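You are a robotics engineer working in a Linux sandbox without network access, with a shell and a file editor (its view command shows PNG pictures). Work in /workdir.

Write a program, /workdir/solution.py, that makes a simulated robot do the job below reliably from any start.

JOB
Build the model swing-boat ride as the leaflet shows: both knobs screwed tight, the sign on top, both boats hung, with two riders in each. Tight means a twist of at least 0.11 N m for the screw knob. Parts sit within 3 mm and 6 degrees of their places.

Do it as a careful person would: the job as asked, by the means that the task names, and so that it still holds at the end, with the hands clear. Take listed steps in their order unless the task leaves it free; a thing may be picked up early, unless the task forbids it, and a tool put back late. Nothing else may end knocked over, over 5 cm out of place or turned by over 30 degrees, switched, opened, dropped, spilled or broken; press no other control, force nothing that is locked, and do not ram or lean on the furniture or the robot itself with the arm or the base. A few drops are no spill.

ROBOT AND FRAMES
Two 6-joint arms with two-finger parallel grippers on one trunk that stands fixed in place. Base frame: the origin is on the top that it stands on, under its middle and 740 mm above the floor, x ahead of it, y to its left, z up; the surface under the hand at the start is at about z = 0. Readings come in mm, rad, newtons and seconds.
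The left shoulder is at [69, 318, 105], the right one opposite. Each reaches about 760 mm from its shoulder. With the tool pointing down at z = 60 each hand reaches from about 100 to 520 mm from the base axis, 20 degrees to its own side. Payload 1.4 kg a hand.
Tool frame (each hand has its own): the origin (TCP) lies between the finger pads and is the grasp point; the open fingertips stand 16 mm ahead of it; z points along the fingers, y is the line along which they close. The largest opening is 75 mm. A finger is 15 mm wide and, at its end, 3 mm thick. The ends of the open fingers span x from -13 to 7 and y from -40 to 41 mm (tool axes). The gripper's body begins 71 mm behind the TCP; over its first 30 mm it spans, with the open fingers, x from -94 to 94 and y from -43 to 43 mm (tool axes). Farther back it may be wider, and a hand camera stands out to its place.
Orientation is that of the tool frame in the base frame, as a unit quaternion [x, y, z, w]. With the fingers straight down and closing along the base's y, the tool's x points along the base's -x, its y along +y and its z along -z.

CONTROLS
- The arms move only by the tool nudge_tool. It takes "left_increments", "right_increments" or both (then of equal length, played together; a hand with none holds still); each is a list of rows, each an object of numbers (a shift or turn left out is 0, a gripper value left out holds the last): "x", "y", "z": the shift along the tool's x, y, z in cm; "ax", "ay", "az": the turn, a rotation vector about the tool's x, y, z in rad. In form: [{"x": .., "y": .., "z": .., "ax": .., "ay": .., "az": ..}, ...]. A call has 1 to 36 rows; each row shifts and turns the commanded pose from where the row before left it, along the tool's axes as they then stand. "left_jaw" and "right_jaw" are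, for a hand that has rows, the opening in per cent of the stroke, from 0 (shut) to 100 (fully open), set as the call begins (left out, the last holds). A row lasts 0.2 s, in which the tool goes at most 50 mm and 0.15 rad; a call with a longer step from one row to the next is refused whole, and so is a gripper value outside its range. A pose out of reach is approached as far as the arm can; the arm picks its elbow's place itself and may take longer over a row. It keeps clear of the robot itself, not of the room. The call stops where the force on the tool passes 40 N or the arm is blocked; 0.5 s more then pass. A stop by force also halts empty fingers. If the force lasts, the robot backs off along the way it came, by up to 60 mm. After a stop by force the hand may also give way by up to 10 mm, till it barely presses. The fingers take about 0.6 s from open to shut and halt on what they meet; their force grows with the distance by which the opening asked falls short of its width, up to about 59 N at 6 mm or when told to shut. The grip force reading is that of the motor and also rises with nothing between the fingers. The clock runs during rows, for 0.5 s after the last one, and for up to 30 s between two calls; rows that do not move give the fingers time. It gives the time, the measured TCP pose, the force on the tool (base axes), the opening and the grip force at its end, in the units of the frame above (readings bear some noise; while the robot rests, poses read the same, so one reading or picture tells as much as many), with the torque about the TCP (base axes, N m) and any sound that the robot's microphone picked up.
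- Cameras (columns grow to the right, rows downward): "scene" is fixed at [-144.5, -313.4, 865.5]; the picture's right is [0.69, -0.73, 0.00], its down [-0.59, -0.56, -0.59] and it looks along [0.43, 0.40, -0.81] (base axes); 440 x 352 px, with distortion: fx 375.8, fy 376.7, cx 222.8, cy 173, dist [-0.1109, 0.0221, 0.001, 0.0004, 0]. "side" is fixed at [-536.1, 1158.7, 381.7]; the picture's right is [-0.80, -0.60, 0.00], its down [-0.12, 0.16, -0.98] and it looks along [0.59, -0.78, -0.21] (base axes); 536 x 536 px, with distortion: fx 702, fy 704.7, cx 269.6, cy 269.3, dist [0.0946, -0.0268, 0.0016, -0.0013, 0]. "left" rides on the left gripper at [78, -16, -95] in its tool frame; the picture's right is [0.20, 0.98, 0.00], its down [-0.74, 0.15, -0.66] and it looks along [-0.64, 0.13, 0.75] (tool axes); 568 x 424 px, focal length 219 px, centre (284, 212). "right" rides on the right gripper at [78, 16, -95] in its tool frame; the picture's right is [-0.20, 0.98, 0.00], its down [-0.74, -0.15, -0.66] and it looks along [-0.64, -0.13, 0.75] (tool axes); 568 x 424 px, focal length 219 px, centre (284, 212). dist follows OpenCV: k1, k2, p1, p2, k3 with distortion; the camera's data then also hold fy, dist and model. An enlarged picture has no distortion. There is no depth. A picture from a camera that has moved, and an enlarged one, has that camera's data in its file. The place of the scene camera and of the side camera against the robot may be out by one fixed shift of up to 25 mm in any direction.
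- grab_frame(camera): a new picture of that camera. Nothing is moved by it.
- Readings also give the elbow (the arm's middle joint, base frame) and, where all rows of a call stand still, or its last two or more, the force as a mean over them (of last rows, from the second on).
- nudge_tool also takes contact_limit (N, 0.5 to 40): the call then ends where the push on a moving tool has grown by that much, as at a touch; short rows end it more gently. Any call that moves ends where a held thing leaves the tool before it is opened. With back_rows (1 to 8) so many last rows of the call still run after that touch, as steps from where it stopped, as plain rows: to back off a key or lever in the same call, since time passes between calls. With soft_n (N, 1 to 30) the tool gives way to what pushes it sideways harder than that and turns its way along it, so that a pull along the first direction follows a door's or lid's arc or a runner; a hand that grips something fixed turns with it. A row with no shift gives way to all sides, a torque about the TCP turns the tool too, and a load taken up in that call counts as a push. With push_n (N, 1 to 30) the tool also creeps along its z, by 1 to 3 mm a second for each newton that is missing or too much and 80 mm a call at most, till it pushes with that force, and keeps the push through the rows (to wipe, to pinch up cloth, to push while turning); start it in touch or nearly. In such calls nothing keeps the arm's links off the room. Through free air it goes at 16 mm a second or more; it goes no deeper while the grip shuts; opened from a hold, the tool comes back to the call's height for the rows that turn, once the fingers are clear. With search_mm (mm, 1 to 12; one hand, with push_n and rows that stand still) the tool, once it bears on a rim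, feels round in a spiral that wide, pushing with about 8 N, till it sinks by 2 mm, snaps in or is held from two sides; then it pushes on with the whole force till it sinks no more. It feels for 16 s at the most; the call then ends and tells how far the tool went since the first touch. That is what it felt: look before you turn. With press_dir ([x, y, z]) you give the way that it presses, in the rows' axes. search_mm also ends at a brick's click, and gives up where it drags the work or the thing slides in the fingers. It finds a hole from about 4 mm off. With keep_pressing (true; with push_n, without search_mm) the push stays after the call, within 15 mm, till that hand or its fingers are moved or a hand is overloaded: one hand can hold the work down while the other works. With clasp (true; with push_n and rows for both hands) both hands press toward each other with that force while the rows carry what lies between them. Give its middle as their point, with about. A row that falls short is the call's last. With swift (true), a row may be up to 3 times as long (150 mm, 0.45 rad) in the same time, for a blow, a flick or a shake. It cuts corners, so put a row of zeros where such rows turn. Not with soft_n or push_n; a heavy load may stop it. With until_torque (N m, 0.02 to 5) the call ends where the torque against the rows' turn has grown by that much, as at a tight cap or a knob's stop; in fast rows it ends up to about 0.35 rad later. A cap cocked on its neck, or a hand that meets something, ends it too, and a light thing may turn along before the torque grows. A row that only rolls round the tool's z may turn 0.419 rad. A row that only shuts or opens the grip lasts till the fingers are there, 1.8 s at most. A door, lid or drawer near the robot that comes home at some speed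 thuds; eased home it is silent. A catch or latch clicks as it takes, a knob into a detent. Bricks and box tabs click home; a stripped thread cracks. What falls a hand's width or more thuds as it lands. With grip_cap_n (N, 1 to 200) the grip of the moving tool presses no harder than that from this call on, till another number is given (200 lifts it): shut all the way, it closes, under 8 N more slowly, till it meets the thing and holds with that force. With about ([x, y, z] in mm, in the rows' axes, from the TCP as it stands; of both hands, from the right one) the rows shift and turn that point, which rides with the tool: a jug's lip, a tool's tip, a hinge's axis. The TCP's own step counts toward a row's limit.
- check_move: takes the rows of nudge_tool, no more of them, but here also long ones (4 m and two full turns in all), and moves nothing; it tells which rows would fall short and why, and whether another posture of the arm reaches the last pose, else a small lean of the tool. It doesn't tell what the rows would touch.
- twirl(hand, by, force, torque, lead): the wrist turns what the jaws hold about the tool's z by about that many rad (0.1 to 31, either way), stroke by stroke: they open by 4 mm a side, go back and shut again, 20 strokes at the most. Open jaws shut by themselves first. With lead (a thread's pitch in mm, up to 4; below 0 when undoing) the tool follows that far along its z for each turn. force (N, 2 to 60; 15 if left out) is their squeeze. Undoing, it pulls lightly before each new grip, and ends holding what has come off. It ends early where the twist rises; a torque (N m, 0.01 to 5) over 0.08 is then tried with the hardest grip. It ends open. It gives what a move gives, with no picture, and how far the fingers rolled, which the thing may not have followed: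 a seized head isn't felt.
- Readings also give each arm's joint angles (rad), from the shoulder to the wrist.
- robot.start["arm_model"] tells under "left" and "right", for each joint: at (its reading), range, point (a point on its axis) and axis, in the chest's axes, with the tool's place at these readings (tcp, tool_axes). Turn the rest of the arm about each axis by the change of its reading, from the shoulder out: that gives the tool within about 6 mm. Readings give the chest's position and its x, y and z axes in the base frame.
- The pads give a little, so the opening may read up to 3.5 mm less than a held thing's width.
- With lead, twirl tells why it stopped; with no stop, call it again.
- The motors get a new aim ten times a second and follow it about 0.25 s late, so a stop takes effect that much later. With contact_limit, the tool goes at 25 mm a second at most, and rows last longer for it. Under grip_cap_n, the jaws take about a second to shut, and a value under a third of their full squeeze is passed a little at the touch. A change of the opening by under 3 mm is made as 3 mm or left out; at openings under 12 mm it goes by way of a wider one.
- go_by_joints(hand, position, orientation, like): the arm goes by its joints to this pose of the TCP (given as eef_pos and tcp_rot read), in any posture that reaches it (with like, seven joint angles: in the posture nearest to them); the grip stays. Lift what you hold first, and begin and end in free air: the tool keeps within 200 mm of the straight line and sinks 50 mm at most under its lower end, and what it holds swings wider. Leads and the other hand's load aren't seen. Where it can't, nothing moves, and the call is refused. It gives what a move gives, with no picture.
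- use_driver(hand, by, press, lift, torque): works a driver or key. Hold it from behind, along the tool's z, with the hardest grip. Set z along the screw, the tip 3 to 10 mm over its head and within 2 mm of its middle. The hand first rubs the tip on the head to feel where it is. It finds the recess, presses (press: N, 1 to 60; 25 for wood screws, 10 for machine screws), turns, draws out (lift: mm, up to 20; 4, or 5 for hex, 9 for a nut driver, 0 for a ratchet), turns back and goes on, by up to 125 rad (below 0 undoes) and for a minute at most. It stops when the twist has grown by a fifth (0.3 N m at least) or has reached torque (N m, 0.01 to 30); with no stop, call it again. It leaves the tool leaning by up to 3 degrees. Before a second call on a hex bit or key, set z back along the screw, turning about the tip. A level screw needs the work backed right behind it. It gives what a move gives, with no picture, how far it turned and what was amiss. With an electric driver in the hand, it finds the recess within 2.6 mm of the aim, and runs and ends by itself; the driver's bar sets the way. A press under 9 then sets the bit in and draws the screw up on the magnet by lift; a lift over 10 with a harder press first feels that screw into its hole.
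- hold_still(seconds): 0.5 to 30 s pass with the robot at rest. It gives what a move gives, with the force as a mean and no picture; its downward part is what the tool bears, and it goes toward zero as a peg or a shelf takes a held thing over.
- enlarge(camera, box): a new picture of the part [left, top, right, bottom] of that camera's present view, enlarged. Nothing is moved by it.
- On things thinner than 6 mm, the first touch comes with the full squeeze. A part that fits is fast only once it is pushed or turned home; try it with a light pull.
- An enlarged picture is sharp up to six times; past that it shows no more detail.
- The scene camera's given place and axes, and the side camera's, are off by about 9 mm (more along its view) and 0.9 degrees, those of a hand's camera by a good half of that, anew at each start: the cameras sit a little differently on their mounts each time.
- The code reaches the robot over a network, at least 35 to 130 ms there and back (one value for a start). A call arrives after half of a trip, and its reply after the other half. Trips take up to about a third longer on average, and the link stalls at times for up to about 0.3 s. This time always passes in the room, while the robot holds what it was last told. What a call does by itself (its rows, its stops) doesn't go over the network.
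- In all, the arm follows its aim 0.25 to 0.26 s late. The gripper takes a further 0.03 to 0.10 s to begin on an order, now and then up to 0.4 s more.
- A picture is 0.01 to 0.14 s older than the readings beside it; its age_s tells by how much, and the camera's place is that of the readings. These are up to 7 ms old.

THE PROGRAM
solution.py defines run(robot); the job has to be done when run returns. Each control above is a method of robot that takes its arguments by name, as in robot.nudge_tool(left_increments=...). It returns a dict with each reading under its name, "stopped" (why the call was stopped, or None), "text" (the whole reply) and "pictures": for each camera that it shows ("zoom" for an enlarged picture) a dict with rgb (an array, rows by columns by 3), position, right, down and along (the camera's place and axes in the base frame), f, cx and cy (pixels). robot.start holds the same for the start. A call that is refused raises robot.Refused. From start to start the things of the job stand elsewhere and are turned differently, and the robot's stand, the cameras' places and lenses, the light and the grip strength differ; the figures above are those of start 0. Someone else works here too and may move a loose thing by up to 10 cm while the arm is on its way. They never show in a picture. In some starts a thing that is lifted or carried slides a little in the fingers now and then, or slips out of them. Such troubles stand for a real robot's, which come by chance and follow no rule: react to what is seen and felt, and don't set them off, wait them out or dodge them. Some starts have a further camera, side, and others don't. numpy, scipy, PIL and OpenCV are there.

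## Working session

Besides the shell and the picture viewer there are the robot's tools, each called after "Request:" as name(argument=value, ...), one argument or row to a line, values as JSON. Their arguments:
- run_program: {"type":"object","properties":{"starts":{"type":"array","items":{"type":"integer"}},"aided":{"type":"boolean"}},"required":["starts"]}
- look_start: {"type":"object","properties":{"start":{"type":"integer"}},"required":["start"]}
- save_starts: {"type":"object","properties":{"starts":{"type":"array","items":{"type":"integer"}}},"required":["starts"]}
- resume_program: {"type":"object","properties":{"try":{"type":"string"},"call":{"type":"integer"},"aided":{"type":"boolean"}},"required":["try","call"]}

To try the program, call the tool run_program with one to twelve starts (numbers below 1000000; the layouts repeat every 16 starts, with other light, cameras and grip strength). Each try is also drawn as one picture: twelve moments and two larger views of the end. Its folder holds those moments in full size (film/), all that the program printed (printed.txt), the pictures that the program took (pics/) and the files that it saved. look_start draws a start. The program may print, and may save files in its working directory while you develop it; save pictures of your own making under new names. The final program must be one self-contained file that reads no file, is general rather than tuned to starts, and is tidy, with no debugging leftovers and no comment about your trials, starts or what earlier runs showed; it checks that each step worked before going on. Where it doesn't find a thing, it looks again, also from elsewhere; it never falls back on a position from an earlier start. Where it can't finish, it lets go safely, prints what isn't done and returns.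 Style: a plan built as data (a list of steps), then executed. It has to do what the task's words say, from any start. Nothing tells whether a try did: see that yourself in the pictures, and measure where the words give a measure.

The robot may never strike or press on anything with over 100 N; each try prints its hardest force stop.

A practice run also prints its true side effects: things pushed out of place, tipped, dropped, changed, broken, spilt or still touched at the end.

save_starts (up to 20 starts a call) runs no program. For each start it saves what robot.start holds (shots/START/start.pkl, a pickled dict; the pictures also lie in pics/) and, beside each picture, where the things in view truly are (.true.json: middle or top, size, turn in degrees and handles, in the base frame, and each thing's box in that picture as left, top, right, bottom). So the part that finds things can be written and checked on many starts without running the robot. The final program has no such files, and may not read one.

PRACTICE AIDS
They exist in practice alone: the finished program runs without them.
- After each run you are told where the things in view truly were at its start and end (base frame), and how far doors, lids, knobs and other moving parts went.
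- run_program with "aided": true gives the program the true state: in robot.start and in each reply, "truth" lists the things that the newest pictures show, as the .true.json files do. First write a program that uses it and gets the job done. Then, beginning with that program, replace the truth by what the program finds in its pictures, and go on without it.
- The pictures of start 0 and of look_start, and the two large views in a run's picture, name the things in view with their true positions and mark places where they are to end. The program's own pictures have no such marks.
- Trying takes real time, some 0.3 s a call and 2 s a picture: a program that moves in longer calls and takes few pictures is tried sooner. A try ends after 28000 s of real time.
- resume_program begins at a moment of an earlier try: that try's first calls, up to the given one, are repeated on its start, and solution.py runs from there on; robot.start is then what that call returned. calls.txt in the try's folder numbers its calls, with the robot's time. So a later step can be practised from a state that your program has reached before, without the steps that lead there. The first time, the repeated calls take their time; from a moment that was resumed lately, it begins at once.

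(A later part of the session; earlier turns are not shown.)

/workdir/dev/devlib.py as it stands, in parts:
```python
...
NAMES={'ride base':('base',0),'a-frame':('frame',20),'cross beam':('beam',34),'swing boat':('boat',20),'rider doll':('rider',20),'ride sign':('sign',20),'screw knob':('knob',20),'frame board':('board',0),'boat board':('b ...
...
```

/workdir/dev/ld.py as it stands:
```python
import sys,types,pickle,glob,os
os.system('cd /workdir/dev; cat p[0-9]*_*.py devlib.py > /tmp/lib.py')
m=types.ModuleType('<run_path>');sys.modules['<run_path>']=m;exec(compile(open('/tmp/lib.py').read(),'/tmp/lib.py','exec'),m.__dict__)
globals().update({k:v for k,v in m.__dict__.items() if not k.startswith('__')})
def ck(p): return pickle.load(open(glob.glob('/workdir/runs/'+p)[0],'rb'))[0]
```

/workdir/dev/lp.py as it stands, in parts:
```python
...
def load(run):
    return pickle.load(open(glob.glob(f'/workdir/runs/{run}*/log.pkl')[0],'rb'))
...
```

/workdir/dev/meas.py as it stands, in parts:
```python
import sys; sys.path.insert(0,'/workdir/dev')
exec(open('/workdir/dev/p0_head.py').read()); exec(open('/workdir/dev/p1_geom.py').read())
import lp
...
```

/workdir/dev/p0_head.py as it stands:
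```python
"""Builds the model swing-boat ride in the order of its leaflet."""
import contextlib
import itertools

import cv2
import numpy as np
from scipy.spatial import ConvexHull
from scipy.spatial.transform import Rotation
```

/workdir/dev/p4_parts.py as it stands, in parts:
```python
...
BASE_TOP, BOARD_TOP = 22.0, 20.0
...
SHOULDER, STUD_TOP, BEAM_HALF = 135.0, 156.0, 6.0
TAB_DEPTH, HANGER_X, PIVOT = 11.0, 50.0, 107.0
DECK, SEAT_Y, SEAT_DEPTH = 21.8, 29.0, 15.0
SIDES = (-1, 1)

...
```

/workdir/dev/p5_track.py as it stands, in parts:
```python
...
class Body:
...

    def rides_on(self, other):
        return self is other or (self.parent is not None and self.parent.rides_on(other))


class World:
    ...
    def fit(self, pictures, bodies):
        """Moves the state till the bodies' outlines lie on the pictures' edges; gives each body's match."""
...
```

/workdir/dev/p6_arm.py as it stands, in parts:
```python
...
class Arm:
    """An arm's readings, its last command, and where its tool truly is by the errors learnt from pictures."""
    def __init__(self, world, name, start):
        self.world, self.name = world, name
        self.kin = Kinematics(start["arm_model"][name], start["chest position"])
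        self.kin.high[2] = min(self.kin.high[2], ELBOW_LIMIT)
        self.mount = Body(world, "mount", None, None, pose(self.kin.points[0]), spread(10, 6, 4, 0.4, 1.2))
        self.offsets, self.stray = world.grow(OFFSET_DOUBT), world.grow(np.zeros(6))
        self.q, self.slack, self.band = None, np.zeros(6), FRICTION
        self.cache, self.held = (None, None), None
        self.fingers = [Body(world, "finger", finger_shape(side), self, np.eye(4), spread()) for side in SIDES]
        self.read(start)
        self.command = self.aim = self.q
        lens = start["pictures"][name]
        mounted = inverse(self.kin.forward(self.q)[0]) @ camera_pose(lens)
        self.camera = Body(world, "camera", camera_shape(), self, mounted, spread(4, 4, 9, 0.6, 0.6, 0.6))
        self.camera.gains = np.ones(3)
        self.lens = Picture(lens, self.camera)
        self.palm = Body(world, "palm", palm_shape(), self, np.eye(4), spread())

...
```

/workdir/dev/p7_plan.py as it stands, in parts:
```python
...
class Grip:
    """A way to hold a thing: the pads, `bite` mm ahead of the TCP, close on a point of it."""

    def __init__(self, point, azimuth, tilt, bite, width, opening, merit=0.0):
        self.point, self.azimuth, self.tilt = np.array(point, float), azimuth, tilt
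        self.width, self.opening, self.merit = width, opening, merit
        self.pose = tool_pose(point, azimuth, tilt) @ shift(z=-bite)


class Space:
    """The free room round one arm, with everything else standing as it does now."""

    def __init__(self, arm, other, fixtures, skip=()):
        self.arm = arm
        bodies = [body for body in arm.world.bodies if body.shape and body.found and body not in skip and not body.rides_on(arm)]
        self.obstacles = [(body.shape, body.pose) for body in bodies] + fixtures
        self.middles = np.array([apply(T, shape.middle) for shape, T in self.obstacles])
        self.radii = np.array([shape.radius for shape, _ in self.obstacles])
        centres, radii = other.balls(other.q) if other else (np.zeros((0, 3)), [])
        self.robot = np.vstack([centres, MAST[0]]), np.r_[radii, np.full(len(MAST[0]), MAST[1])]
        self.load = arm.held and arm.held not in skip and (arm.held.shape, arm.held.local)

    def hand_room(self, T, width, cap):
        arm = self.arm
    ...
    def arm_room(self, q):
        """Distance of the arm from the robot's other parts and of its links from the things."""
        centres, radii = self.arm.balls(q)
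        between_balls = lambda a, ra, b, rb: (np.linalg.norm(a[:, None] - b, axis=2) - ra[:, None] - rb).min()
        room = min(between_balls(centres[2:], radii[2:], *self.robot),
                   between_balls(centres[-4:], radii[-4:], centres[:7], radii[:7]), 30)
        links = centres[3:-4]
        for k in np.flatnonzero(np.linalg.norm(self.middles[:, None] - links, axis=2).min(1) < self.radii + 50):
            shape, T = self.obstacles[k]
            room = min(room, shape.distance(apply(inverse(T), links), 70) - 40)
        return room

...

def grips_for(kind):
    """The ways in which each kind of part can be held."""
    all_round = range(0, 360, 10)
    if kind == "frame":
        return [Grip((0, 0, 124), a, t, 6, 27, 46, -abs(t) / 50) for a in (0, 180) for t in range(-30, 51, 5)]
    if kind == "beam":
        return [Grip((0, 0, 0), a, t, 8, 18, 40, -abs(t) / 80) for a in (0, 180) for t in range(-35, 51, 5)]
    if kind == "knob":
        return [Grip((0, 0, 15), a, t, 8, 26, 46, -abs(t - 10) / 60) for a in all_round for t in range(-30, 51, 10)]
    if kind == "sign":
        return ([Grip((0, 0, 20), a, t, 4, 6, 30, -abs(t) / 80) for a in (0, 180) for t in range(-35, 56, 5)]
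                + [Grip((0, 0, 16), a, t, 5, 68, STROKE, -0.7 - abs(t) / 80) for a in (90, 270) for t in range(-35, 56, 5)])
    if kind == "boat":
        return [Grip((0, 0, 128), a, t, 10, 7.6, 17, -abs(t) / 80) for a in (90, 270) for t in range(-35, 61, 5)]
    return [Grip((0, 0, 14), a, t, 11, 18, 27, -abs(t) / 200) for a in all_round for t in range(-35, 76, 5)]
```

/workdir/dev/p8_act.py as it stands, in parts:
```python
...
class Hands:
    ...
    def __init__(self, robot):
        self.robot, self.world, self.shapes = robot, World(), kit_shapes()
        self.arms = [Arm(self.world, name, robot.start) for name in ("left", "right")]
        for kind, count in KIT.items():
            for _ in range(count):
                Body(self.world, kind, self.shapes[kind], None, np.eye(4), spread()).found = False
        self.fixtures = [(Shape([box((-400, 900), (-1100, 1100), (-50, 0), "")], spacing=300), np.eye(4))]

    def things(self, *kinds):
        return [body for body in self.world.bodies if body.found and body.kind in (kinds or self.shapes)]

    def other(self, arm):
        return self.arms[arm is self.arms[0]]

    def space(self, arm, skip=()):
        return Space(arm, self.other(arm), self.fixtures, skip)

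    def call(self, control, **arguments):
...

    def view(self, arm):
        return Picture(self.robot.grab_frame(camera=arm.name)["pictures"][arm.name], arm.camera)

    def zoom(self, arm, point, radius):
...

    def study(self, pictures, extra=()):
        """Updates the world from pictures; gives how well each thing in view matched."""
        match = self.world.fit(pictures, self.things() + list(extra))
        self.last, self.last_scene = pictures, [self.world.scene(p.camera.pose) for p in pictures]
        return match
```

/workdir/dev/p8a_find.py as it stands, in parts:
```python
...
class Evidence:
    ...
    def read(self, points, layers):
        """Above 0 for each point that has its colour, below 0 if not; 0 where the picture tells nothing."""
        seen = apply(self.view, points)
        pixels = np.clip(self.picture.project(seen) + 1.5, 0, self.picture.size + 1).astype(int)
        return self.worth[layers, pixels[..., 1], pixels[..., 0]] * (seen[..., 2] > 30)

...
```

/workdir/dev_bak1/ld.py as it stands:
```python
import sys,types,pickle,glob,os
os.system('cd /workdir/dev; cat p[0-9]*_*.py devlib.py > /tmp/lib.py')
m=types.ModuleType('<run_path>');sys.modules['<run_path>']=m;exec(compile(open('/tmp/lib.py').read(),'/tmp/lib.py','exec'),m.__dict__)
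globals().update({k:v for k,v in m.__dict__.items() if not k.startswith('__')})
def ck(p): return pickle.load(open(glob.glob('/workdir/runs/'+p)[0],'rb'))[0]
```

```bash
cd /workdir/dev; for f in x2.py x8.py x10.py x12.py x13.py x14.py; do echo "#### $f"; cat $f; done; grep -n "def look" -A22 ../dev_bak1/p8_act.py
```

```text
#### x2.py
def move_base(B,goal):
    L=B.arms[0];base=B.things('base')[0];sp=B.space(L,[base]);c=[]
    for s in SIDES:
      for az in(90,270):
        for t in range(-20,41,10):
            g=Grip((s*115.7,0,17),az,t,11,18.6,29);m=sp.merit([between(base.pose,goal,k/3)@g.pose for k in range(4)],[29]*4,1)
            if m is not None:c.append((m-abs(t)/50,g))
    m,g=max(c,key=lambda x:x[0]);print('base grip',m,g.point,g.azimuth,g.tilt)
    B.reach(L,base,g,30);B.jaw(L,0);P0=base.pose;rel=inverse(P0)@L.pose
    B.follow(L,[L.joints_near(shift(z=1)@between(P0,goal,k/8)@rel) for k in range(1,9)],10,False)
    base.put(None,goal,spread(8,8,.5,.3,.3,5));L.forget(.5);B.look(L)
    B.jaw(L,27);B.glide(L,shift(z=40)@L.pose);L.forget(.1);base.loosen(spread(2,2,0,0,0,2));m=B.look(L);print(mt(m),base.pose[:3,3],heading(base.pose),truth(B,'ride base'))
def run(robot):
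    B=Handler(Spy(robot));seed_from_truth(B);rise(B);dev_survey(B);checkpoint(B,'survey')
    L=B.arms[0];base=B.things('base')[0]
    move_base(B,shift(330,170,0)@spin(Z,-60));checkpoint(B,'base')
    fr=B.things('frame')[0];G=base.pose@shift(100,0,22)
    m,g,tn=B.choose(L,fr,[G,shift(z=25)@G]);print(m,g.azimuth,g.tilt,tn)
    m=B.pick(L,fr,g);print(mt(m),L.width,fmt(gap(inverse(g.pose),fr.local)));snap(B,L,'held')
    G=G@spin(Z,tn)
    B.travel(L,shift(z=30)@G@inverse(fr.local));m=B.look(L,[(G[:3,3],60)]);print(mt(m),fmt(gap(inverse(g.pose),fr.local)));snap(B,L,'hover')
    G=base.pose@shift(100,0,22)@spin(Z,tn)
    B.glide(L,shift(z=19)@G@inverse(fr.local));m=B.look(L,[(G[:3,3],60)]);snap(B,L,'low')
    G=base.pose@shift(100,0,22)@spin(Z,tn);print(mt(m),fmt(gap(G,fr.pose)));checkpoint(B,'low')
    B.robot.enlarge(camera='side',box=[200,200,400,400]);B.robot.enlarge(camera='scene',box=[150,90,270,200])
#### x8.py
def rel(thing,G): return fmt(gap(np.eye(4),inverse(G)@thing.pose))
def run(robot):
    B=restore(robot,'/workdir/runs/024_start0/ck_219_frames.pkl')
    L=B.arms[0];base=B.things('base')[0]
    bm=B.things('beam')[0];G=base.pose@shift(0,0,163)
    m,g,tn=B.choose(L,bm,[G,shift(z=28)@G]);print(m,g.azimuth,g.tilt,tn)
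    m=B.pick(L,bm,g)
    place=lambda:base.pose@shift(0,0,163)@spin(Z,tn)
    at=lambda z:shift(z=z)@place()
    B.travel(L,at(36)@inverse(bm.local));B.watch(L,G[:3,3],110)
    for k in range(7):
        B.carry(L,at(26),free=k==0);B.watch(L,G[:3,3],110,.3);B.settle(L,at(23.5),np.zeros(3),(.8,1.2,.3));o=[rel(bm,place())]
        B.lean_to(L,at(16),pace=1.5);o.append(rel(bm,place()))
        if (inverse(place())@bm.pose)[2,3]>18.3: B.stir(L,at(16),0,2,1);o.append('stir '+rel(bm,place()))
        ok=(inverse(place())@bm.pose)[2,3]<18.3
        if ok: B.lean_to(L,at(0));o.append(rel(bm,place()));B.stir(L,at(0),1.5,1,.5)
        B.watch(L,G[:3,3],110,1);print(ok,*o,rel(bm,place()),truth(B,'cross beam'),sep=' | ')
        if ok and k>2: break
        B.glide(L,shift(z=26-(inverse(place())@bm.pose)[2,3])@L.pose,3,False)
    B.let_go(L,g.opening,base,spread(1,1,1,1,1,1));B.glide(L,shift(z=20)@L.pose@shift(z=-20));m=B.look(L);print(rel(bm,place()),truth(B,'cross beam'))
    bm.put(base,place(),spread(.4,.4,.1,.2,.1,.3));checkpoint(B,'beam')
    kn=B.things('knob')[0];G=base.pose@shift(-100,0,169)
    m,g,tn=B.choose(L,kn,[G,shift(z=20)@G]);print(m,g.azimuth,g.tilt,tn)
    m=B.pick(L,kn,g);print(mt(m),L.width);snap(B,L,'held')
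    place=lambda:base.pose@shift(-100,0,169)@spin(Z,tn)
    B.travel(L,at(24)@inverse(kn.local));B.watch(L,G[:3,3],40);B.carry(L,at(14));B.watch(L,G[:3,3],35);snap(B,L,'over');print(rel(kn,place()),np.degrees(L.q));checkpoint(B,'knob')
#### x10.py
def rel(thing,G): return fmt(gap(np.eye(4),inverse(G)@thing.pose))
def run(robot):
    B=restore(robot,'/workdir/runs/028_start0/ck_515_near.pkl')
    L=B.arms[0];base=B.things('base')[0];kn=B.things('knob')[0]
    for cap in(10,15,20,25,32,45,200):
        C=kn.pose;rel0=inverse(C)@L.pose;at=lambda a:C@spin(Z,a)@rel0
        B.jaw(L,0,cap);o=[];g=L.grip_force
        for a in(-4,-8,-12,-16,-22):
            B.follow(L,[L.joints_near(at(a))],8,False);o.append('%.1f/%.2f'%(np.degrees(gap(at(a),L.pose)[5]),B.robot.last['left_torque'][2]))
        B.send(L,[L.q+L.bias]);B.jaw(L,38);B.glide(L,at(0));base.loosen(STANDING*2);B.look(L)
        print(cap,g,*o,truth(B,'screw knob')[-1],truth(B,'ride base')[0][1],round(heading(base.pose),1))
#### x12.py
def run(robot):
    t0=time.time()
    B=restore(robot,'/workdir/runs/030_start0/ck_533_sign0.pkl')
    L=B.arms[0];base=B.things('base')[0];th=sg=L.held
    place=lambda:base.pose@shift(0,0,169)
    for k in range(5):
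        B.fit_sign(L,place);print('  ',truth(B,'ride sign'),truth(B,'ride base'));snap(B,L,'in')
        if k<4: B.glide(L,shift(z=20)@L.pose,3,False);B.watch(L,place()[:3,3],40,1)
    B.let_go(L,30,base,spread(1,1,2,2,1,1));B.withdraw(L);m=B.look(L);print(rel(sg,place()),truth(B,'ride sign'),truth(B,'cross beam'));snap(B,L,'done')
    sg.put(base,place(),spread(.3,.3,.1,.1,.2,.3));checkpoint(B,'sign');print(time.time()-t0)
#### x13.py
def run(robot):
    B=restore(robot,'/workdir/runs/033_start0/ck_620_sign.pkl')
    L=B.arms[0];base=B.things('base')[0]
    for bt,s in zip(B.things('boat'),(1,-1)):
        place=lambda:base.pose@shift(s*50,0,53);G=place()
        m,g,tn=B.choose(L,bt,[G,G@shift(0,0,17),G@shift(0,35,17),G@shift(0,70,17)]);print(m,g.azimuth,g.tilt,g.width)
        m=B.pick(L,bt,g);print(mt(m),L.width,fmt(gap(inverse(g.pose),bt.local)));snap(B,L,'held')
        B.travel(L,place()@shift(0,70,17)@inverse(bt.local));B.watch(L,apply(G,PIVOT*Z),90);snap(B,L,'over')
        B.hang_boat(L,place);snap(B,L,'in');print(truth(B,'swing boat'))
        B.let_go(L,g.opening,base,spread(1,3,1,2,1,2));B.withdraw(L);m=B.watch(L,apply(G,60*Z),80);print(rel(bt,place()),truth(B,'swing boat'),truth(B,'ride sign'));snap(B,L,'done')
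    checkpoint(B,'boats')
#### x14.py
def run(robot):
    B=restore(robot,'/workdir/runs/035_start0/ck_729_rider0.pkl')
    L=B.arms[0];base=B.things('base')[0]
    for k,(bi,e) in enumerate(((0,1),(0,-1),(1,-1),(1,1))):
        bt=B.things('boat')[bi];rd=B.things('rider')[k];G=bt.pose@shift(0,e*29,DECK)
        if k:
            m,g,tn=B.choose(L,rd,[G@shift(z=-6),G@shift(z=14)]);print(m,g.azimuth,g.tilt,tn)
            m=B.pick(L,rd,g)
            B.travel(L,G@shift(z=16)@spin(Z,tn)@inverse(rd.local));B.swung(bt);B.watch(L,G[:3,3],40);snap(B,L,'over')
        else: tn=heading(inverse(G)@rd.pose)
        place=lambda:bt.pose@shift(0,e*29,DECK-SEAT_DEPTH)@spin(Z,tn)
        B.seat_rider(L,place,bt)
        B.let_go(L,27,bt,spread(1,1,1,1,1,1));B.withdraw(L)
        rd.put(bt,place(),spread(.5,.5,3,1,1,0))
        for j in range(3):
            B.swung(bt,2);m=B.watch(L,G[:3,3],60);print(rel(rd,place()),rel(bt,base.pose@shift(50-100*bi,0,56)),truth(B,'swing boat')[bi],truth(B,'rider doll')[k],m.get(rd))
        snap(B,L,'done')
    park(B,L);checkpoint(B,'riders')
100:    def look(self, arm, spots=(), extra=(), overhead=False):
101-        """Looks with the hand's camera, closely at each spot (a point and a radius), and also with the fixed one if asked."""
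102-        pictures = [self.view(arm.name)] + [self.zoom(arm.name, *spot) for spot in spots]
103-        if overhead:
104-            self.cameras["scene"].loosen(SHIMMER)
105-            pictures += [self.zoom("scene", *spot) for spot in spots]
106-        return self.study(pictures, extra)
```

```bash
cd /workdir; ls runs | tail -20; ls runs/041_start0; ls shots | head -30; cat runs/041_start0/printed.txt | head
```

```text
038_start4
038_start5
038_start6
038_start7
039_start10
039_start11
039_start12
039_start13
039_start14
039_start15
039_start8
039_start9
040_start0
040_start2
040_start7
040_start8
041_start0
041_start11
041_start15
041_start2
calls.txt
ck_23_survey.pkl
d0005_scan.jpg
d0008_scan.jpg
d0011_scan.jpg
d0014_scan.jpg
d0017_scan.jpg
d0020_scan.jpg
d0023_scan.jpg
film
film.png
log.pkl
notes.txt
pics
printed.txt
solution.py
0
1
10
11
12
13
14
15
2
3
4
5
6
7
8
9
23 39 15 bas(0,0) boa(1,0) boa(1,0) fra(1,0) fra(4,1) bea(1,0) boa(1,0) boa(0,0) kno(1,0) kno(1,0) rid(1,0) rid(1,0) rid(2,0) rid(2,0) sig(1,0)
== checkpoint survey 23 t 56.3
```

View /workdir/start0/pics/000_scene.png

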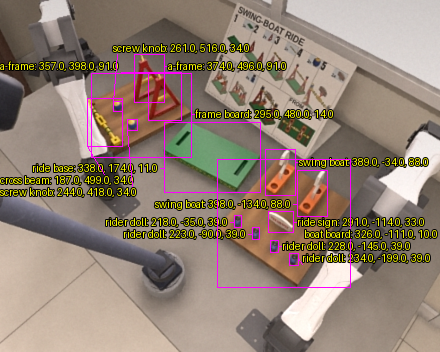

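```bash
cd /workdir/dev; cat > /tmp/a.py <<'E'
exec(open('ld.py').read())
import json
for s in range(16):
    tr={}
    for f in glob.glob(f'/workdir/shots/{s}/pics/*.true.json'):
        d=json.load(open(f))
        for t in (d if isinstance(d,list) else d.get('things',[])): tr.setdefault(t['name'],t)
    b=tr['ride base'];c=np.array(b['centre'][:2])-[60,300];az=np.degrees(np.arctan2(c[1],c[0]))
    print(s,b['centre'][:2],b['yaw'],'r',round(np.linalg.norm(c)),'phi',round(b['yaw']+90-az),[(tr[k]['centre'][:2],tr[k]['yaw']) for k in('frame board','boat board')],[ (k,tr[k].get('centre')) for k in tr if k not in NAMES])
E
python3 /tmp/a.py; grep -il "side effect" ../runs/0{0,1,2,3}*/printed.txt | head -3; ls ../runs | head -20; ls ../shots/1 ../shots/1/pics; cat c10.py | head -40
```

```text
0 [338.0, 174.0] -79.0 r 305 phi 35 [([295.0, 480.0], -100.0), ([326.0, -111.0], -85.0)] []
1 [274.0, 270.0] -81.0 r 216 phi 17 [([256.0, 556.0], -87.0), ([280.0, -15.0], -90.0)] [('swing-boat ride leaflet', [545.0, 254.0, 133.0])]
2 [336.0, 77.0] -89.0 r 355 phi 40 [([304.0, 360.0], -93.0), ([329.0, -212.0], -87.0)] [('swing-boat ride leaflet', [612.0, 62.0, 133.0])]
3 [325.0, 174.0] -90.0 r 293 phi 25 [([319.0, 452.0], -95.0), ([330.0, -115.0], -90.0)] []
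4 [285.0, 182.0] -89.0 r 254 phi 29 [([301.0, 473.0], -77.0), ([326.0, -101.0], -93.0)] []
5 [297.0, 271.0] -97.0 r 239 phi 0 [([314.0, 557.0], -82.0), ([333.0, -16.0], -88.0)] [('swing-boat ride leaflet', [598.0, 305.0, 133.0])]
6 [263.0, 163.0] -107.0 r 245 phi 17 [([323.0, 470.0], -84.0), ([330.0, -152.0], -86.0)] []
7 [308.0, 291.0] -67.0 r 248 phi 25 [([313.0, 579.0], -88.0), ([326.0, -34.0], -92.0)] [('swing-boat ride leaflet', [602.0, 234.0, 133.0])]
8 [229.0, 178.0] -91.0 r 208 phi 35 [([266.0, 479.0], -99.0), ([277.0, -95.0], -88.0)] [('swing-boat ride leaflet', [556.0, 150.0, 133.0])]
9 [292.0, 173.0] -85.0 r 264 phi 34 [([303.0, 445.0], -90.0), ([334.0, -131.0], -91.0)] [('brown carton left bottom flap', [320.0, 680.0, -242.0])]
10 [325.0, 275.0] -72.0 r 266 phi 23 [([315.0, 579.0], -80.0), ([330.0, -15.0], -90.0)] [('swing-boat ride leaflet', [603.0, 264.0, 133.0])]
11 [323.0, 261.0] -91.0 r 266 phi 7 [([318.0, 555.0], -92.0), ([334.0, -5.0], -88.0)] [('swing-boat ride leaflet', [609.0, 265.0, 133.0])]
12 [329.0, 139.0] -96.0 r 313 phi 25 [([322.0, 434.0], -81.0), ([329.0, -158.0], -89.0)] [('swing-boat ride leaflet', [598.0, 91.0, 133.0])]
13 [272.0, 217.0] -113.0 r 228 phi -2 [([277.0, 524.0], -95.0), ([280.0, -65.0], -90.0)] [('swing-boat ride leaflet', [554.0, 228.0, 133.0])]
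14 [327.0, 184.0] -84.0 r 291 phi 29 [([310.0, 466.0], -94.0), ([330.0, -97.0], -92.0)] []
15 [270.0, 80.0] -63.0 r 304 phi 73 [([302.0, 390.0], -88.0), ([326.0, -235.0], -88.0)] [('swing-boat ride leaflet', [605.0, 95.0, 133.0])]
002_start6
003_start14
004_start1
005_start1
006_start1
007_start1
007_start2
007_start8
008_start1
008_start12
008_start8
009_start1
010_start1
011_start0
012_start0
013_start0
014_start0
015_start0
016_start0
017_start0
../shots/1:
pics
start.pkl

../shots/1/pics:
000_left.json
000_left.png
000_left.true.json
000_right.json
000_right.png
000_right.true.json
000_scene.json
000_scene.png
000_scene.true.json
000_side.json
000_side.png
000_side.true.json
__name__='x';exec(open('/workdir/dev/f1.py').read());import re
out,am=pickle.load(open(glob.glob('../runs/009*/chk.pkl')[0],'rb'))
W,arms,th,fix=setup(1);a=arms['left']
bb=lambda a,ra,b,rb:(np.linalg.norm(a[:,None]-b,axis=2)-ra[:,None]-rb)
def f(q):
    c,r=a.balls(q);D=bb(c[-4:],r[-4:],c[:7],r[:7]);return np.r_[np.degrees(q[2]),D[:,:2].min(1),D[:,2:].min(1),bb(c[2:],r[2:],MAST[0],np.full(8,55.)).min()]
ok=[]
for Q,r in out:
    m=re.search(r'row (\d+)',r['text']);i=int(m.group(1)) if m else 38
    if m and 'body' in r['text']: print(f(Q[i]).round(0))
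    ok+=[f(q) for q in Q[max(i-8,0):i-1]]
ok=np.array(ok);print('ok max j3',np.sort(ok[:,0])[-30::3]);print(np.sort(ok[:,1:],0)[[0,5,20,60]].round(0))
W,arms,th,fix=setup(8);a=arms['left'];b=th['beam'][0];sp=Space(a,arms['right'],fix,[b])
for g in grips_for('beam')[::2]:
    q=a.joints_for(b.pose@g.pose);print(g.azimuth,g.tilt,np.degrees(q).round(0),round(sp.arm_room(q)),round(sp.hand_room(b.pose@g.pose,40,10),1))
```

```bash
cd /workdir/dev; cat x9.py; cat ../runs/028_start0/printed.txt | head -60; cat ../runs/029_start0/printed.txt | cut -c1-220| head -20
```

```text
def rel(thing,G): return fmt(gap(np.eye(4),inverse(G)@thing.pose))
def run(robot):
    B=restore(robot,'/workdir/runs/025_start0/ck_310_knob.pkl')
    L=B.arms[0];base=B.things('base')[0];kn=L.held
    place=lambda:base.pose@shift(-100,0,169)
    a0=heading(inverse(place())@kn.pose)
    at=lambda z,a:place()@shift(z=z)@spin(Z,a0+a)
    hi,lo=85,-15;height=lambda:(inverse(place())@kn.pose)[2,3]
    B.follow(L,[L.joints_near(at(14,a)@inverse(kn.local)) for a in np.linspace(0,hi,6)],15);B.watch(L,place()[:3,3],35)
    for k in range(6):
        B.settle(L,at(11,hi),np.zeros(3),(.4,1,5),8)
        B.lean_to(L,at(8,hi),pace=1);B.stir(L,at(7.5,hi),2.5,.8,0)
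        B.watch(L,place()[:3,3],25,.2);print(rel(kn,at(0,hi)),truth(B,'screw knob')[-1])
        if height()<7.8: break
        B.carry(L,at(12,hi),free=False)
    hold=inverse(kn.local);z=height()
    for s in range(24):
        o=[]
        for part in(np.linspace(hi,lo,9)[1:],) if z>.9 else np.linspace(hi,lo,9)[1:,None]:
            B.follow(L,[L.joints_near(at(z-1.5,a)@hold) for a in part],25,False)
            lag=np.degrees(gap(at(z,part[-1])@hold,L.pose)[5]);o.append((round(lag,1),B.robot.last['left_torque'][2]))
            if lag>1.5: break
        if L.held: B.let_go(L,38,base,spread(1,1,1,1,1,1))
        else: B.send(L,[L.q+L.bias]);B.jaw(L,38)
        kn.put(base,at(z-.3,0),spread(.6,.6,1,.3,.3,0));base.loosen(STANDING*.5)
        B.follow(L,[L.joints_near(at(z,a)@hold) for a in np.linspace(lo,hi,9)],28);B.look(L,[(place()[:3,3]+10*Z,28)]);z=height()
        print(s,o,rel(kn,at(0,0))[:20],truth(B,'screw knob')[-1],truth(B,'ride base')[0][1])
        if z<1.3: checkpoint(B,'near')
        if lag>1.5: break
        B.settle(L,at(z,hi),np.zeros(3),(1,1,5),0);B.jaw(L,0,15)
    B.glide(L,shift(z=25)@L.pose@shift(z=-15));snap(B,L,'tight');checkpoint(B,'tight')
[-1.74  0.25  9.5 ] [ 0.35  0.45 -0.07] ([279.0, 257.0, 192.0], -179.0, 1)
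[-1.92  0.05  9.59] [0.03 0.72 0.1 ] ([279.0, 257.0, 192.0], -179.0, 1)
[ 0.26 -0.69  6.3 ] [-0.13 -0.46 -0.13] ([277.0, 258.0, 189.0], -179.0, 0)
0 [(np.float64(0.0), 0.09)] [-0.01  0.1   6.21]  ([277.0, 256.0, 189.0], 81.0, 0) -62.0
1 [(np.float64(-0.2), 0.12)] [-0.14 -0.09  6.02]  ([277.0, 257.0, 188.0], -18.0, 0) -62.0
2 [(np.float64(0.2), 0.06)] [-0.03  0.26  5.67]  ([277.0, 257.0, 188.0], -118.0, 0) -62.0
3 [(np.float64(-0.1), 0.08)] [0.03 0.16 5.41] [ 0 ([277.0, 257.0, 188.0], 142.0, 0) -62.0
4 [(np.float64(-0.1), 0.07)] [-0.08  0.05  5.12]  ([277.0, 257.0, 188.0], 43.0, 0) -62.0
5 [(np.float64(-0.1), 0.04)] [-0.35  0.09  4.72]  ([277.0, 256.0, 187.0], -58.0, 0) -62.0
6 [(np.float64(0.2), 0.12)] [-0.16  0.18  4.48]  ([277.0, 256.0, 187.0], -158.0, 0) -62.0
7 [(np.float64(0.2), 0.09)] [-0.42 -0.06  4.22]  ([277.0, 256.0, 187.0], 103.0, 0) -62.0
8 [(np.float64(0.2), 0.12)] [-0.29  0.13  3.94]  ([277.0, 256.0, 186.0], 3.0, 0) -62.0
9 [(np.float64(-0.2), 0.09)] [0.11 0.3  3.61] [ 0 ([277.0, 256.0, 186.0], -98.0, 0) -62.0
10 [(np.float64(0.4), 0.04)] [-0.07  0.16  3.4 ]  ([277.0, 256.0, 186.0], 163.0, 0) -62.0
11 [(np.float64(0.2), 0.03)] [-0.13  0.35  3.09]  ([277.0, 256.0, 186.0], 63.0, 0) -62.0
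12 [(np.float64(0.0), 0.06)] [0.18 0.33 2.83] [ 0 ([277.0, 256.0, 185.0], -38.0, 0) -62.0
13 [(np.float64(0.1), 0.04)] [0.25 0.26 2.56] [-0 ([277.0, 256.0, 185.0], -135.0, 0) -62.0
14 [(np.float64(-0.1), 0.11)] [-0.39  0.06  2.15]  ([277.0, 255.0, 185.0], 125.0, 0) -62.0
15 [(np.float64(0.3), -0.01)] [0.06 0.33 1.79] [ 0 ([277.0, 256.0, 185.0], 25.0, 0) -62.0
16 [(np.float64(-0.1), 0.09)] [0.13 0.26 1.66] [-0 ([277.0, 256.0, 184.0], -74.0, 0) -62.0
17 [(np.float64(0.3), 0.08)] [0.04 0.29 1.34] [ 0 ([277.0, 256.0, 184.0], -173.0, 0) -62.0
18 [(np.float64(0.1), 0.08)] [-0.01  0.3   1.09]  ([277.0, 256.0, 184.0], 86.0, 0) -62.0
== checkpoint near 467 t 770.5
19 [(np.float64(0.3), 0.01)] [0.41 0.34 0.81] [-0 ([277.0, 256.0, 183.0], -13.0, 0) -62.0
== checkpoint near 474 t 785.1
20 [(np.float64(0.2), 0.07), (np.float64(0.6), 0.16), (np.float64(0.5), 0.11), (np.float64(0.4), 0.07), (np.float64(0.4), 0.12), (np.float64(0.3), 0.11), (np.float64(0.2), 0.13), (np.float64(0.6), 0.11)] [0.25 0.34 0.54] [ 0 ([277.0, 256.0, 183.0], -112.0, 0) -62.0
== checkpoint near 488 t 804.4
21 [(np.float64(0.2), 0.11), (np.float64(0.2), 0.09), (np.float64(0.5), 0.08), (np.float64(0.8), 0.16), (np.float64(1.0), 0.19), (np.float64(1.5), 0.22), (np.float64(1.3), 0.23), (np.float64(0.8), 0.14)] [0.58 0.28 0.33] [-0 ([277.0, 257.0, 183.0], 169.0, 0) -62.0
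== checkpoint near 502 t 823.1
22 [(np.float64(1.1), 0.2), (np.float64(1.3), 0.27), (np.float64(1.2), 0.23), (np.float64(1.5), 0.23), (np.float64(1.3), 0.24), (np.float64(1.1), 0.22), (np.float64(1.6), 0.21)] [0.51 0.16 0.3 ] [-0 ([277.0, 257.0, 183.0], 162.0, 0) -62.0
== checkpoint near 515 t 841.0
   # 516 left hand out of reach, approached as far as the arm can row 8 (row 8: joint 4 at its end (1 is at the shoulder); short by 3.0 mm and 0.0 rad)
Traceback (most recent call last):
  File "solution.py", line 1125, in run
    B.glide(L,shift(z=25)@L.pose@shift(z=-15));snap(B,L,'tight');checkpoint(B,'tight')
    ~~~~~~~^^^^^^^^^^^^^^^^^^^^^^^^^^^^^^^^^^^
  File "solution.py", line 908, in glide
    self.follow(arm, [arm.joints_near(between(start, T, (k + 1) / count)) for k in range(count)], pace, free)
    ~~~~~~~~~~~^^^^^^^^^^^^^^^^^^^^^^^^^^^^^^^^^^^^^^^^^^^^^^^^^^^^^^^^^^^^^^^^^^^^^^^^^^^^^^^^^^^^^^^^^^^^^^
  File "solution.py", line 896, in follow
    self.send(arm, commands)
    ~~~~~~~~~^^^^^^^^^^^^^^^
  File "solution.py", line 883, in send
    raise Setback(f"the {arm.name} arm stopped: {reply['stopped'] or 'out of reach'}")
<run_path>.Setback: the left arm stopped: out of reach
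10 12.7 1.0/0.10 0.8/0.15 0.8/0.18 0.8/0.13 1.5/0.18 ([277.0, 257.0, 183.0], 161.0, 0) -62.0 -62.1
15 12.2 1.0/0.13 1.0/0.02 1.2/0.13 0.8/0.15 1.4/0.17 ([277.0, 256.0, 183.0], 161.0, 0) -62.0 -62.0
20 15.8 0.8/0.13 1.4/0.19 0.8/0.13 1.1/0.16 2.1/0.24 ([277.0, 256.0, 183.0], 160.0, 0) -62.0 -62.0
25 22.3 1.1/0.24 1.4/0.21 1.1/0.13 1.2/0.16 1.9/0.18 ([277.0, 256.0, 183.0], 159.0, 0) -62.0 -61.9
32 29.2 1.7/0.33 1.7/0.32 1.5/0.04 1.1/0.03 1.9/0.28 ([278.0, 257.0, 183.0], 157.0, 0) -63.0 -62.3
45 40.7 1.8/0.36 2.4/0.39 2.1/0.30 2.2/0.36 2.2/0.36 ([281.0, 259.0, 183.0], 149.0, 0) -68.0 -66.8
200 59.2 1.9/0.31 2.3/0.28 2.2/0.29 2.5/0.39 2.3/0.40 ([283.0, 262.0, 183.0], 131.0, 0) -84.0 -77.0
```

```bash
cd /workdir/dev; python3 - <<'E'
import pickle
L=pickle.load(open('../runs/041_start0/log.pkl','rb'))
for k,kw,r in L[1:4]: print(k,list(r.keys()));print(r['text'][:900]);print()
E
sed -n 1,8p ../runs/041_start0/calls.txt | cut -c1-200
```

```text
nudge_tool ['stopped', 'text', 'time', 'left_eef_pos', 'left_tcp_rot', 'left_contact_force', 'left_torque', 'left_gripper_width', 'left_finger_force', 'left_joint angles', 'left_elbow', 'right_eef_pos', 'right_tcp_rot', 'right_contact_force', 'right_torque', 'right_gripper_width', 'right_finger_force', 'right_joint angles', 'right_elbow', "left joints allow a turn about the tool's z of", 'chest position', 'chest axes', 'truth', 'pictures']
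time: 3.5
left_eef_pos: [192.5, 627.9, 225.6]
left_tcp_rot: [-0.003, 0.965, 0.241, 0.104]
left_contact_force: [2.6, 5.0, 4.2]
left_torque: [-0.15, 0.05, -0.03]
left_gripper_width: 75.0
left_finger_force: 0.0
left_joint angles: [-1.051, -0.049, 0.0, 1.566, 1.094, 1.628, -1.061]
left_elbow: [64.1, 306.0, 369.2]
right_eef_pos: [399.0, -294.3, 120.6]
right_tcp_rot: [0.0, 1.0, 0.005, -0.01]
right_contact_force: [-0.3, -0.4, 0.3]
right_torque: [-0.01, -0.01, 0.01]
right_gripper_width: 75.0
right_finger_force: 0.0
right_joint angles: [0.01, 0.454, 0.0, 1.286, 1.419, 1.56, 0.01]
right_elbow: [195.9, -299.1, 342.1]
left joints allow a turn about the tool's z of: [0.873, -3.316]
chest position: [0.0, 0.1, 105.1]
chest axes: [[1.0, 0.0, 0.0], [0.0, 1.0, 0.0], [0.0, 0.0, 1.0]]

nudge_tool ['stopped', 'text', 'time', 'left_eef_pos', 'left_tcp_rot', 'left_contact_force', 'left_torque', 'left_gripper_width', 'left_finger_force', 'left_joint angles', 'left_elbow', 'right_eef_pos', 'right_tcp_rot', 'right_contact_force', 'right_torque', 'right_gripper_width', 'right_finger_force', 'right_joint angles', 'right_elbow', "right joints allow a turn about the tool's z of", 'chest position', 'chest axes', 'truth', 'pictures']
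time: 6.8
left_eef_pos: [192.7, 627.7, 225.5]
left_tcp_rot: [-0.002, 0.965, 0.241, 0.104]
left_contact_force: [1.1, 3.1, 2.5]
left_torque: [-0.04, 0.03, -0.01]
left_gripper_width: 75.0
left_finger_force: 0.0
left_joint angles: [-1.051, -0.049, 0.0, 1.566, 1.096, 1.628, -1.059]
left_elbow: [64.1, 306.0, 369.2]
right_eef_pos: [397.6, -293.1, 233.6]
right_tcp_rot: [-0.002, 0.969, 0.01, 0.248]
right_contact_force: [2.6, -0.3, 2.6]
right_torque: [0.03, 0.1, 0.05]
right_gripper_width: 75.0
right_finger_force: 0.1
right_joint angles: [0.012, 0.03, 0.0, 1.389, 1.222, 1.557, 0.012]
right_elbow: [88.0, -300.1, 369.0]
right joints allow a turn about the tool's z of: [2.094, -2.094]
chest position: [0.0, 0.1, 105.1]
chest axes: [[1.0, 0.0, 0.0], [0.0, 1.0, 0.0], [0.0, 0.0, 1.0]]

nudge_tool ['stopped', 'text', 'time', 'left_eef_pos', 'left_tcp_rot', 'left_contact_force', 'left_torque', 'left_gripper_width', 'left_finger_force', 'left_joint angles', 'left_elbow', 'right_eef_pos', 'right_tcp_rot', 'right_contact_force', 'right_torque', 'right_gripper_width', 'right_finger_force', 'right_joint angles', 'right_elbow', "left joints allow a turn about the tool's z of", 'chest position', 'chest axes', 'truth', 'pictures']
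time: 12.9
left_eef_pos: [168.5, 143.2, 231.4]
left_tcp_rot: [0.21, 0.96, -0.119, 0.144]
left_contact_force: [-2.4, 1.1, -0.5]
left_torque: [0.08, -0.06, 0.07]
left_gripper_width: 75.0
left_finger_force: 0.1
left_joint angles: [0.852, -0.398, 0.0, 1.709, 1.456, 1.55, 0.426]
left_elbow: [6.0, 362.1, 348.1]
right_eef_pos: [397.5, -293.4, 233.4]
right_tcp_rot: [-0.002, 0.969, 0.01, 0.248]
right_contact_force: [3.5, -0.6, 3.0]
right_torque: [-0.02, 0.08, -0.01]
right_gripper_width: 75.0
right_finger_force: 0.1
right_joint angles: [0.01, 0.03, 0.0, 1.389, 1.222, 1.555, 0.01]
right_elbow: [88.0, -300.1, 369.0]
left joints allow a turn about the tool's z of: [2.793, -1.745]
chest position: [0.0, 0.1, 105.1]
chest axes: [[1.0, 0.0, 0.0], [0.0, 1.0, 0.0], [0.0, 0.0, 1.0]]

1 3.5 s nudge_tool
2 6.8 s nudge_tool
3 12.9 s nudge_tool
4 14.1 s nudge_tool
5 14.1 s grab_frame
6 17.6 s nudge_tool
7 18.7 s nudge_tool
8 18.8 s grab_frame
```

```bash
cd /workdir/dev; python3 - <<'E'
import json,glob
for s in (1,2,5,7,8,10,11,12,13,15):
  for f in glob.glob(f'/workdir/shots/{s}/pics/*.true.json'):
    d=json.load(open(f))
    L=[t for t in (d if isinstance(d,list) else d.get('things',[])) if 'leaflet' in t['name']]
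    if L: print(s,{k:v for k,v in L[0].items() if k not in('name','box')});break
E
cat f1.py | head -40; cp -r /workdir/dev /workdir/dev_bak2
```

```text
1 {'centre': [545.0, 254.0, 133.0], 'size': [420.0, 193.0, 265.0], 'yaw': -91.0, 'tilt': 0, 'foot_top_z': [0.0, 265.0]}
2 {'centre': [612.0, 62.0, 133.0], 'size': [420.0, 193.0, 265.0], 'yaw': -91.0, 'tilt': 0, 'foot_top_z': [0.0, 265.0]}
5 {'centre': [598.0, 305.0, 133.0], 'size': [420.0, 193.0, 265.0], 'yaw': -91.0, 'tilt': 0, 'foot_top_z': [0.0, 265.0]}
7 {'centre': [602.0, 234.0, 133.0], 'size': [420.0, 193.0, 265.0], 'yaw': -90.0, 'tilt': 0, 'foot_top_z': [0.0, 265.0]}
8 {'centre': [556.0, 150.0, 133.0], 'size': [420.0, 193.0, 265.0], 'yaw': -92.0, 'tilt': 0, 'foot_top_z': [0.0, 265.0]}
10 {'centre': [603.0, 264.0, 133.0], 'size': [420.0, 193.0, 265.0], 'yaw': -89.0, 'tilt': 0, 'foot_top_z': [0.0, 265.0]}
11 {'centre': [609.0, 265.0, 133.0], 'size': [420.0, 193.0, 265.0], 'yaw': -92.0, 'tilt': 0, 'foot_top_z': [0.0, 265.0]}
12 {'centre': [598.0, 91.0, 133.0], 'size': [420.0, 193.0, 265.0], 'yaw': -92.0, 'tilt': 0, 'foot_top_z': [0.0, 265.0]}
13 {'centre': [554.0, 228.0, 133.0], 'size': [420.0, 193.0, 265.0], 'yaw': -87.0, 'tilt': 0, 'foot_top_z': [0.0, 265.0]}
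15 {'centre': [605.0, 95.0, 133.0], 'size': [420.0, 193.0, 265.0], 'yaw': -94.0, 'tilt': 0, 'foot_top_z': [0.0, 265.0]}
exec(open('/workdir/dev/off.py').read())
S=kit_shapes()
def setup(n):
    st=pickle.load(open(f'/workdir/shots/{n}/start.pkl','rb'));W=World();arms={h:Arm(W,h,st) for h in('left','right')};th={}
    tr={}
    for f in glob.glob(f'/workdir/shots/{n}/pics/*.true.json'):
        for t in json.load(open(f))['things']: tr[(t['name'],tuple(t['centre']))]=t
    B={t['name']:shift(*t['centre'][:2],0)@spin(Z,t['yaw']) for t in tr.values()}
    FB,BB=B['frame board'],B['boat board']
    L=[('board',FB),('board',BB),('base',B['ride base'])]+[('frame',FB@shift(x,75,20)) for x in(-30,70)]+[('knob',FB@shift(x,-40,20)) for x in(-30,70)]+[('beam',FB@shift(0,-110,34))]
    L+=[('boat',BB@shift(x,70,20)) for x in(-70,30)]+[('rider',BB@shift(x,-100,20)) for x in(-85,-30,25,80)]+[('sign',BB@shift(0,-35,20))]
    for k,T in L: th.setdefault(k,[]).append(Body(W,k,S[k],None,T,spread()))
    for h,s in(('left',1),('right',-1)):
        arms[h].q=arms[h].kin.solve(tool_pose((60,s*620,260),s*90,40))
    far=max(apply(b.pose,b.shape.corners)[:,0].max() for b in th['board'])
    fix=[(Shape([box((-400,800),(-1000,1000),(-50,0),'')],spacing=200),np.eye(4)),(Shape([box((0,100),(-150,500),(0,300),'')],spacing=100),shift(far+10,0,0)@spin(Y,25))]
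    return W,arms,th,fix
def best(W,arms,fix,thing,goals,turns,lift):
    out={}
    for h,a in arms.items():
        sp=Space(a,arms['left' if h=='right' else 'right'],fix,[thing]);pk={};pl={}
        for g in grips_for(thing.kind):
            T=thing.pose@g.pose;m=sp.merit([T,shift(z=lift)@T],[g.opening]*2,1)
            if m is not None: pk[g.azimuth,g.tilt,g.width]=m+g.merit
            Ts=[G@g.pose for G in goals];m=sp.merit(Ts,[g.opening]+[g.width]*(len(Ts)-1),1)
            if m is not None: pl[g.azimuth,g.tilt,g.width]=m
        c=[(m+pl[k2],k,k2[0]) for k,m in pk.items() for t in turns for k2 in[((k[0]+t)%360,)+k[1:]] if k2 in pl]
        out[h]=(max(c) if c else None,len(pk),len(pl),max([(v,k) for k,v in pl.items()]) if pl else None)
    return out
def show(o): return ' '.join(h[0].upper()+(f"{v[0][0]:.1f}/a{v[0][1][0]}>{v[0][2]}t{v[0][1][1]}"+('w' if v[0][1][2]==68 else '') if v[0] else ('-' if v[1] else '')+(f"[pl a{v[3][1][0]}t{v[3][1][1]}]" if v[2] else 'x')) for h,v in o.items())
if __name__=='__main__':
  for n in map(int,sys.argv[1:]):
    W,arms,th,fix=setup(n);B=th['base'][0].pose;print('start',n,B[:2,3],round(heading(B)));t0=time.time()
    def do(thing,goal,ups,turns,lift=35,tag=''):
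        o=best(W,arms,fix,thing,[goal]+[goal@shift(*u) for u in ups],turns,lift);thing.local=goal;return f'{tag or thing.kind}: {show(o)}'
    print('  ',*[do(f,B@shift(s*100,0,22),[(0,0,30)],[0,180]) for f,s in zip(th['frame'],(1,-1))],do(th['beam'][0],B@shift(0,0,163),[(0,0,30)],[0,180]),sep=' | ')
    print('  ',*[do(f,B@shift(s*100,0,169),[(0,0,25)],range(0,360,10)) for f,s in zip(th['knob'],(1,-1))],do(th['sign'][0],B@shift(0,0,169),[(0,0,22)],[0]),sep=' | ')
    print('  ',*[do(f,B@shift(s*50,0,53),[(0,0,20),(0,35,20)],[0]) for f,s in zip(th['boat'],(-1,1))],sep=' | ')
    for r,(s,v) in zip(th['rider'],((-1,1),(-1,-1),(1,1),(1,-1))): print('    ',do(r,B@shift(s*50,v*29,53+21.8-6),[(0,0,14)],range(0,360,10),tag='far' if v>0 else 'near'),end=' |')
    print(round(time.time()-t0))
```

```bash
cd /workdir/dev
python3 - <<'E'
import re
def sub(f,a,b):
    s=open(f).read(); assert a in s,(f,a); open(f,'w').write(s.replace(a,b,1))
sub('p0_head.py','import contextlib','import collections\nimport contextlib')
sub('p4_parts.py','DECK, SEAT_Y, SEAT_DEPTH = 21.8, 29.0, 15.0','DECK, SEAT_Y, SEAT_DEPTH = 21.8, 29.0, 12.0')
sub('p4_parts.py','SIDES = (-1, 1)','BEAM_AXIS = BASE_TOP + SHOULDER + BEAM_HALF\nSIDES = (-1, 1)')
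sub('p6_arm.py','''        self.cache, self.held = (None, None), None
''','''        self.cache, self.viewed, self.held, self.grip = (None, None), np.eye(4), None, None
''')
s=open('p7_plan.py').read()
s=s[:s.index('def grips_for')]+'''def grips_for(kind):
    """The ways in which each kind of part can be held."""
    all_round = range(0, 360, 10)
    if kind == "base":
        return [Grip((s * 115.7, 0, 17), a, t, 11, (18.6, 27, 29), -abs(t) / 50)
                for s in SIDES for a in (90, 270) for t in range(-20, 41, 10)]
    if kind == "frame":
        return [Grip((0, 0, 124), a, t, 6, (27, 40, 46), -abs(t) / 50) for a in (0, 180) for t in range(-30, 51, 5)]
    if kind == "beam":
        return [Grip((0, 0, 0), a, t, 8, (18, 34, 40), -abs(t) / 80) for a in (0, 180) for t in range(-35, 51, 5)]
    if kind == "knob":
        return [Grip((0, 0, 15), a, t, 8, (26, 38, 46), -abs(t - 10) / 60) for a in all_round for t in range(0, 46, 5)]
    if kind == "sign":
        return [Grip((0, 0, 20), a, t, 4, (6, 26, 30), -abs(t) / 80) for a in (0, 180) for t in range(-35, 56, 5)]
    if kind == "boat":
        return [Grip((0, 0, 128), a, t, 10, (7.6, 17, 28), -abs(t) / 80) for a in (90, 270) for t in range(-35, 66, 5)]
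    return [Grip((0, 0, 14), a, t, 11, (18, 27, 38), -abs(t) / 200) for a in all_round for t in range(-25, 46, 5)]
'''
s=s.replace('''    """A way to hold a thing: the pads, `bite` mm ahead of the TCP, close on a point of it."""

    def __init__(self, point, azimuth, tilt, bite, width, opening, merit=0.0):
        self.point, self.azimuth, self.tilt = np.array(point, float), azimuth, tilt
        self.width, self.opening, self.merit = width, opening, merit
''','''    """A way to hold a thing: the pads, `bite` mm ahead of the TCP, close on a point of it."""

    def __init__(self, point, azimuth, tilt, bite, widths, merit):
        self.point, self.azimuth, self.tilt, self.merit = np.array(point, float), azimuth, tilt, merit
        self.width, self.release, self.opening = widths
''')
s=s.replace('''class Space:
    """The free room round one arm, with everything else standing as it does now."""

    def __init__(self, arm, other, fixtures, skip=()):
        self.arm = arm
        bodies = [body for body in arm.world.bodies if body.shape and body.found and body not in skip and not body.rides_on(arm)]
''','''def between_balls(centres, radii, other_centres, other_radii):
    return (np.linalg.norm(centres[:, None] - other_centres, axis=2) - radii[:, None] - other_radii).min()


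class Space:
    """The free room round one arm, with the things (and the other arm, if given) standing as they do now."""

    def __init__(self, arm, other, fixtures, skip=()):
        self.arm = arm
        bodies = [body for body in arm.world.bodies if body.shape and body.found and body not in skip
                  and body.carrier() in (None, other)]
''')
s=s.replace('''        between_balls = lambda a, ra, b, rb: (np.linalg.norm(a[:, None] - b, axis=2) - ra[:, None] - rb).min()
''','')
open('p7_plan.py','w').write(s)
sub('p5_track.py','''    def rides_on(self, other):
        return self is other or (self.parent is not None and self.parent.rides_on(other))
''','''    def carrier(self):
        """The arm that this body moves with, if any."""
        return self.parent and self.parent.carrier()
''')
sub('p6_arm.py','''    def rides_on(self, other):
        return self is other
''','''    def carrier(self):
        return self
''')
s=open('p8_act.py').read()
s=s.replace('''    def space(self, arm, skip=()):
        return Space(arm, self.other(arm), self.fixtures, skip)
''','''    def space(self, arm, skip=(), alone=False):
        return Space(arm, None if alone else self.other(arm), self.fixtures, skip)
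''')
s=s.replace('''        self.arms = [Arm(self.world, name, robot.start) for name in ("left", "right")]
''','''        self.left, self.right = self.arms = [Arm(self.world, name, robot.start) for name in ("left", "right")]
''')
s=s.replace('''.found = False
        self.fixtures''','''.found = False
        self.base = next(body for body in self.world.bodies if body.kind == "base")
        self.fixtures''')
s=s.replace('''    def view(self, arm):
''','''    def view(self, arm):
        arm.viewed = arm.pose
''')
s=s[:s.index('    def study(')]+'''    def study(self, pictures, extra=()):
        """Updates the world from pictures; gives how well each thing in view matched."""
        return self.world.fit(pictures, self.things() + list(extra))
'''
open('p8_act.py','w').write(s)
E
grep -n rides_on *.py | head
```

```text
(no output)
```

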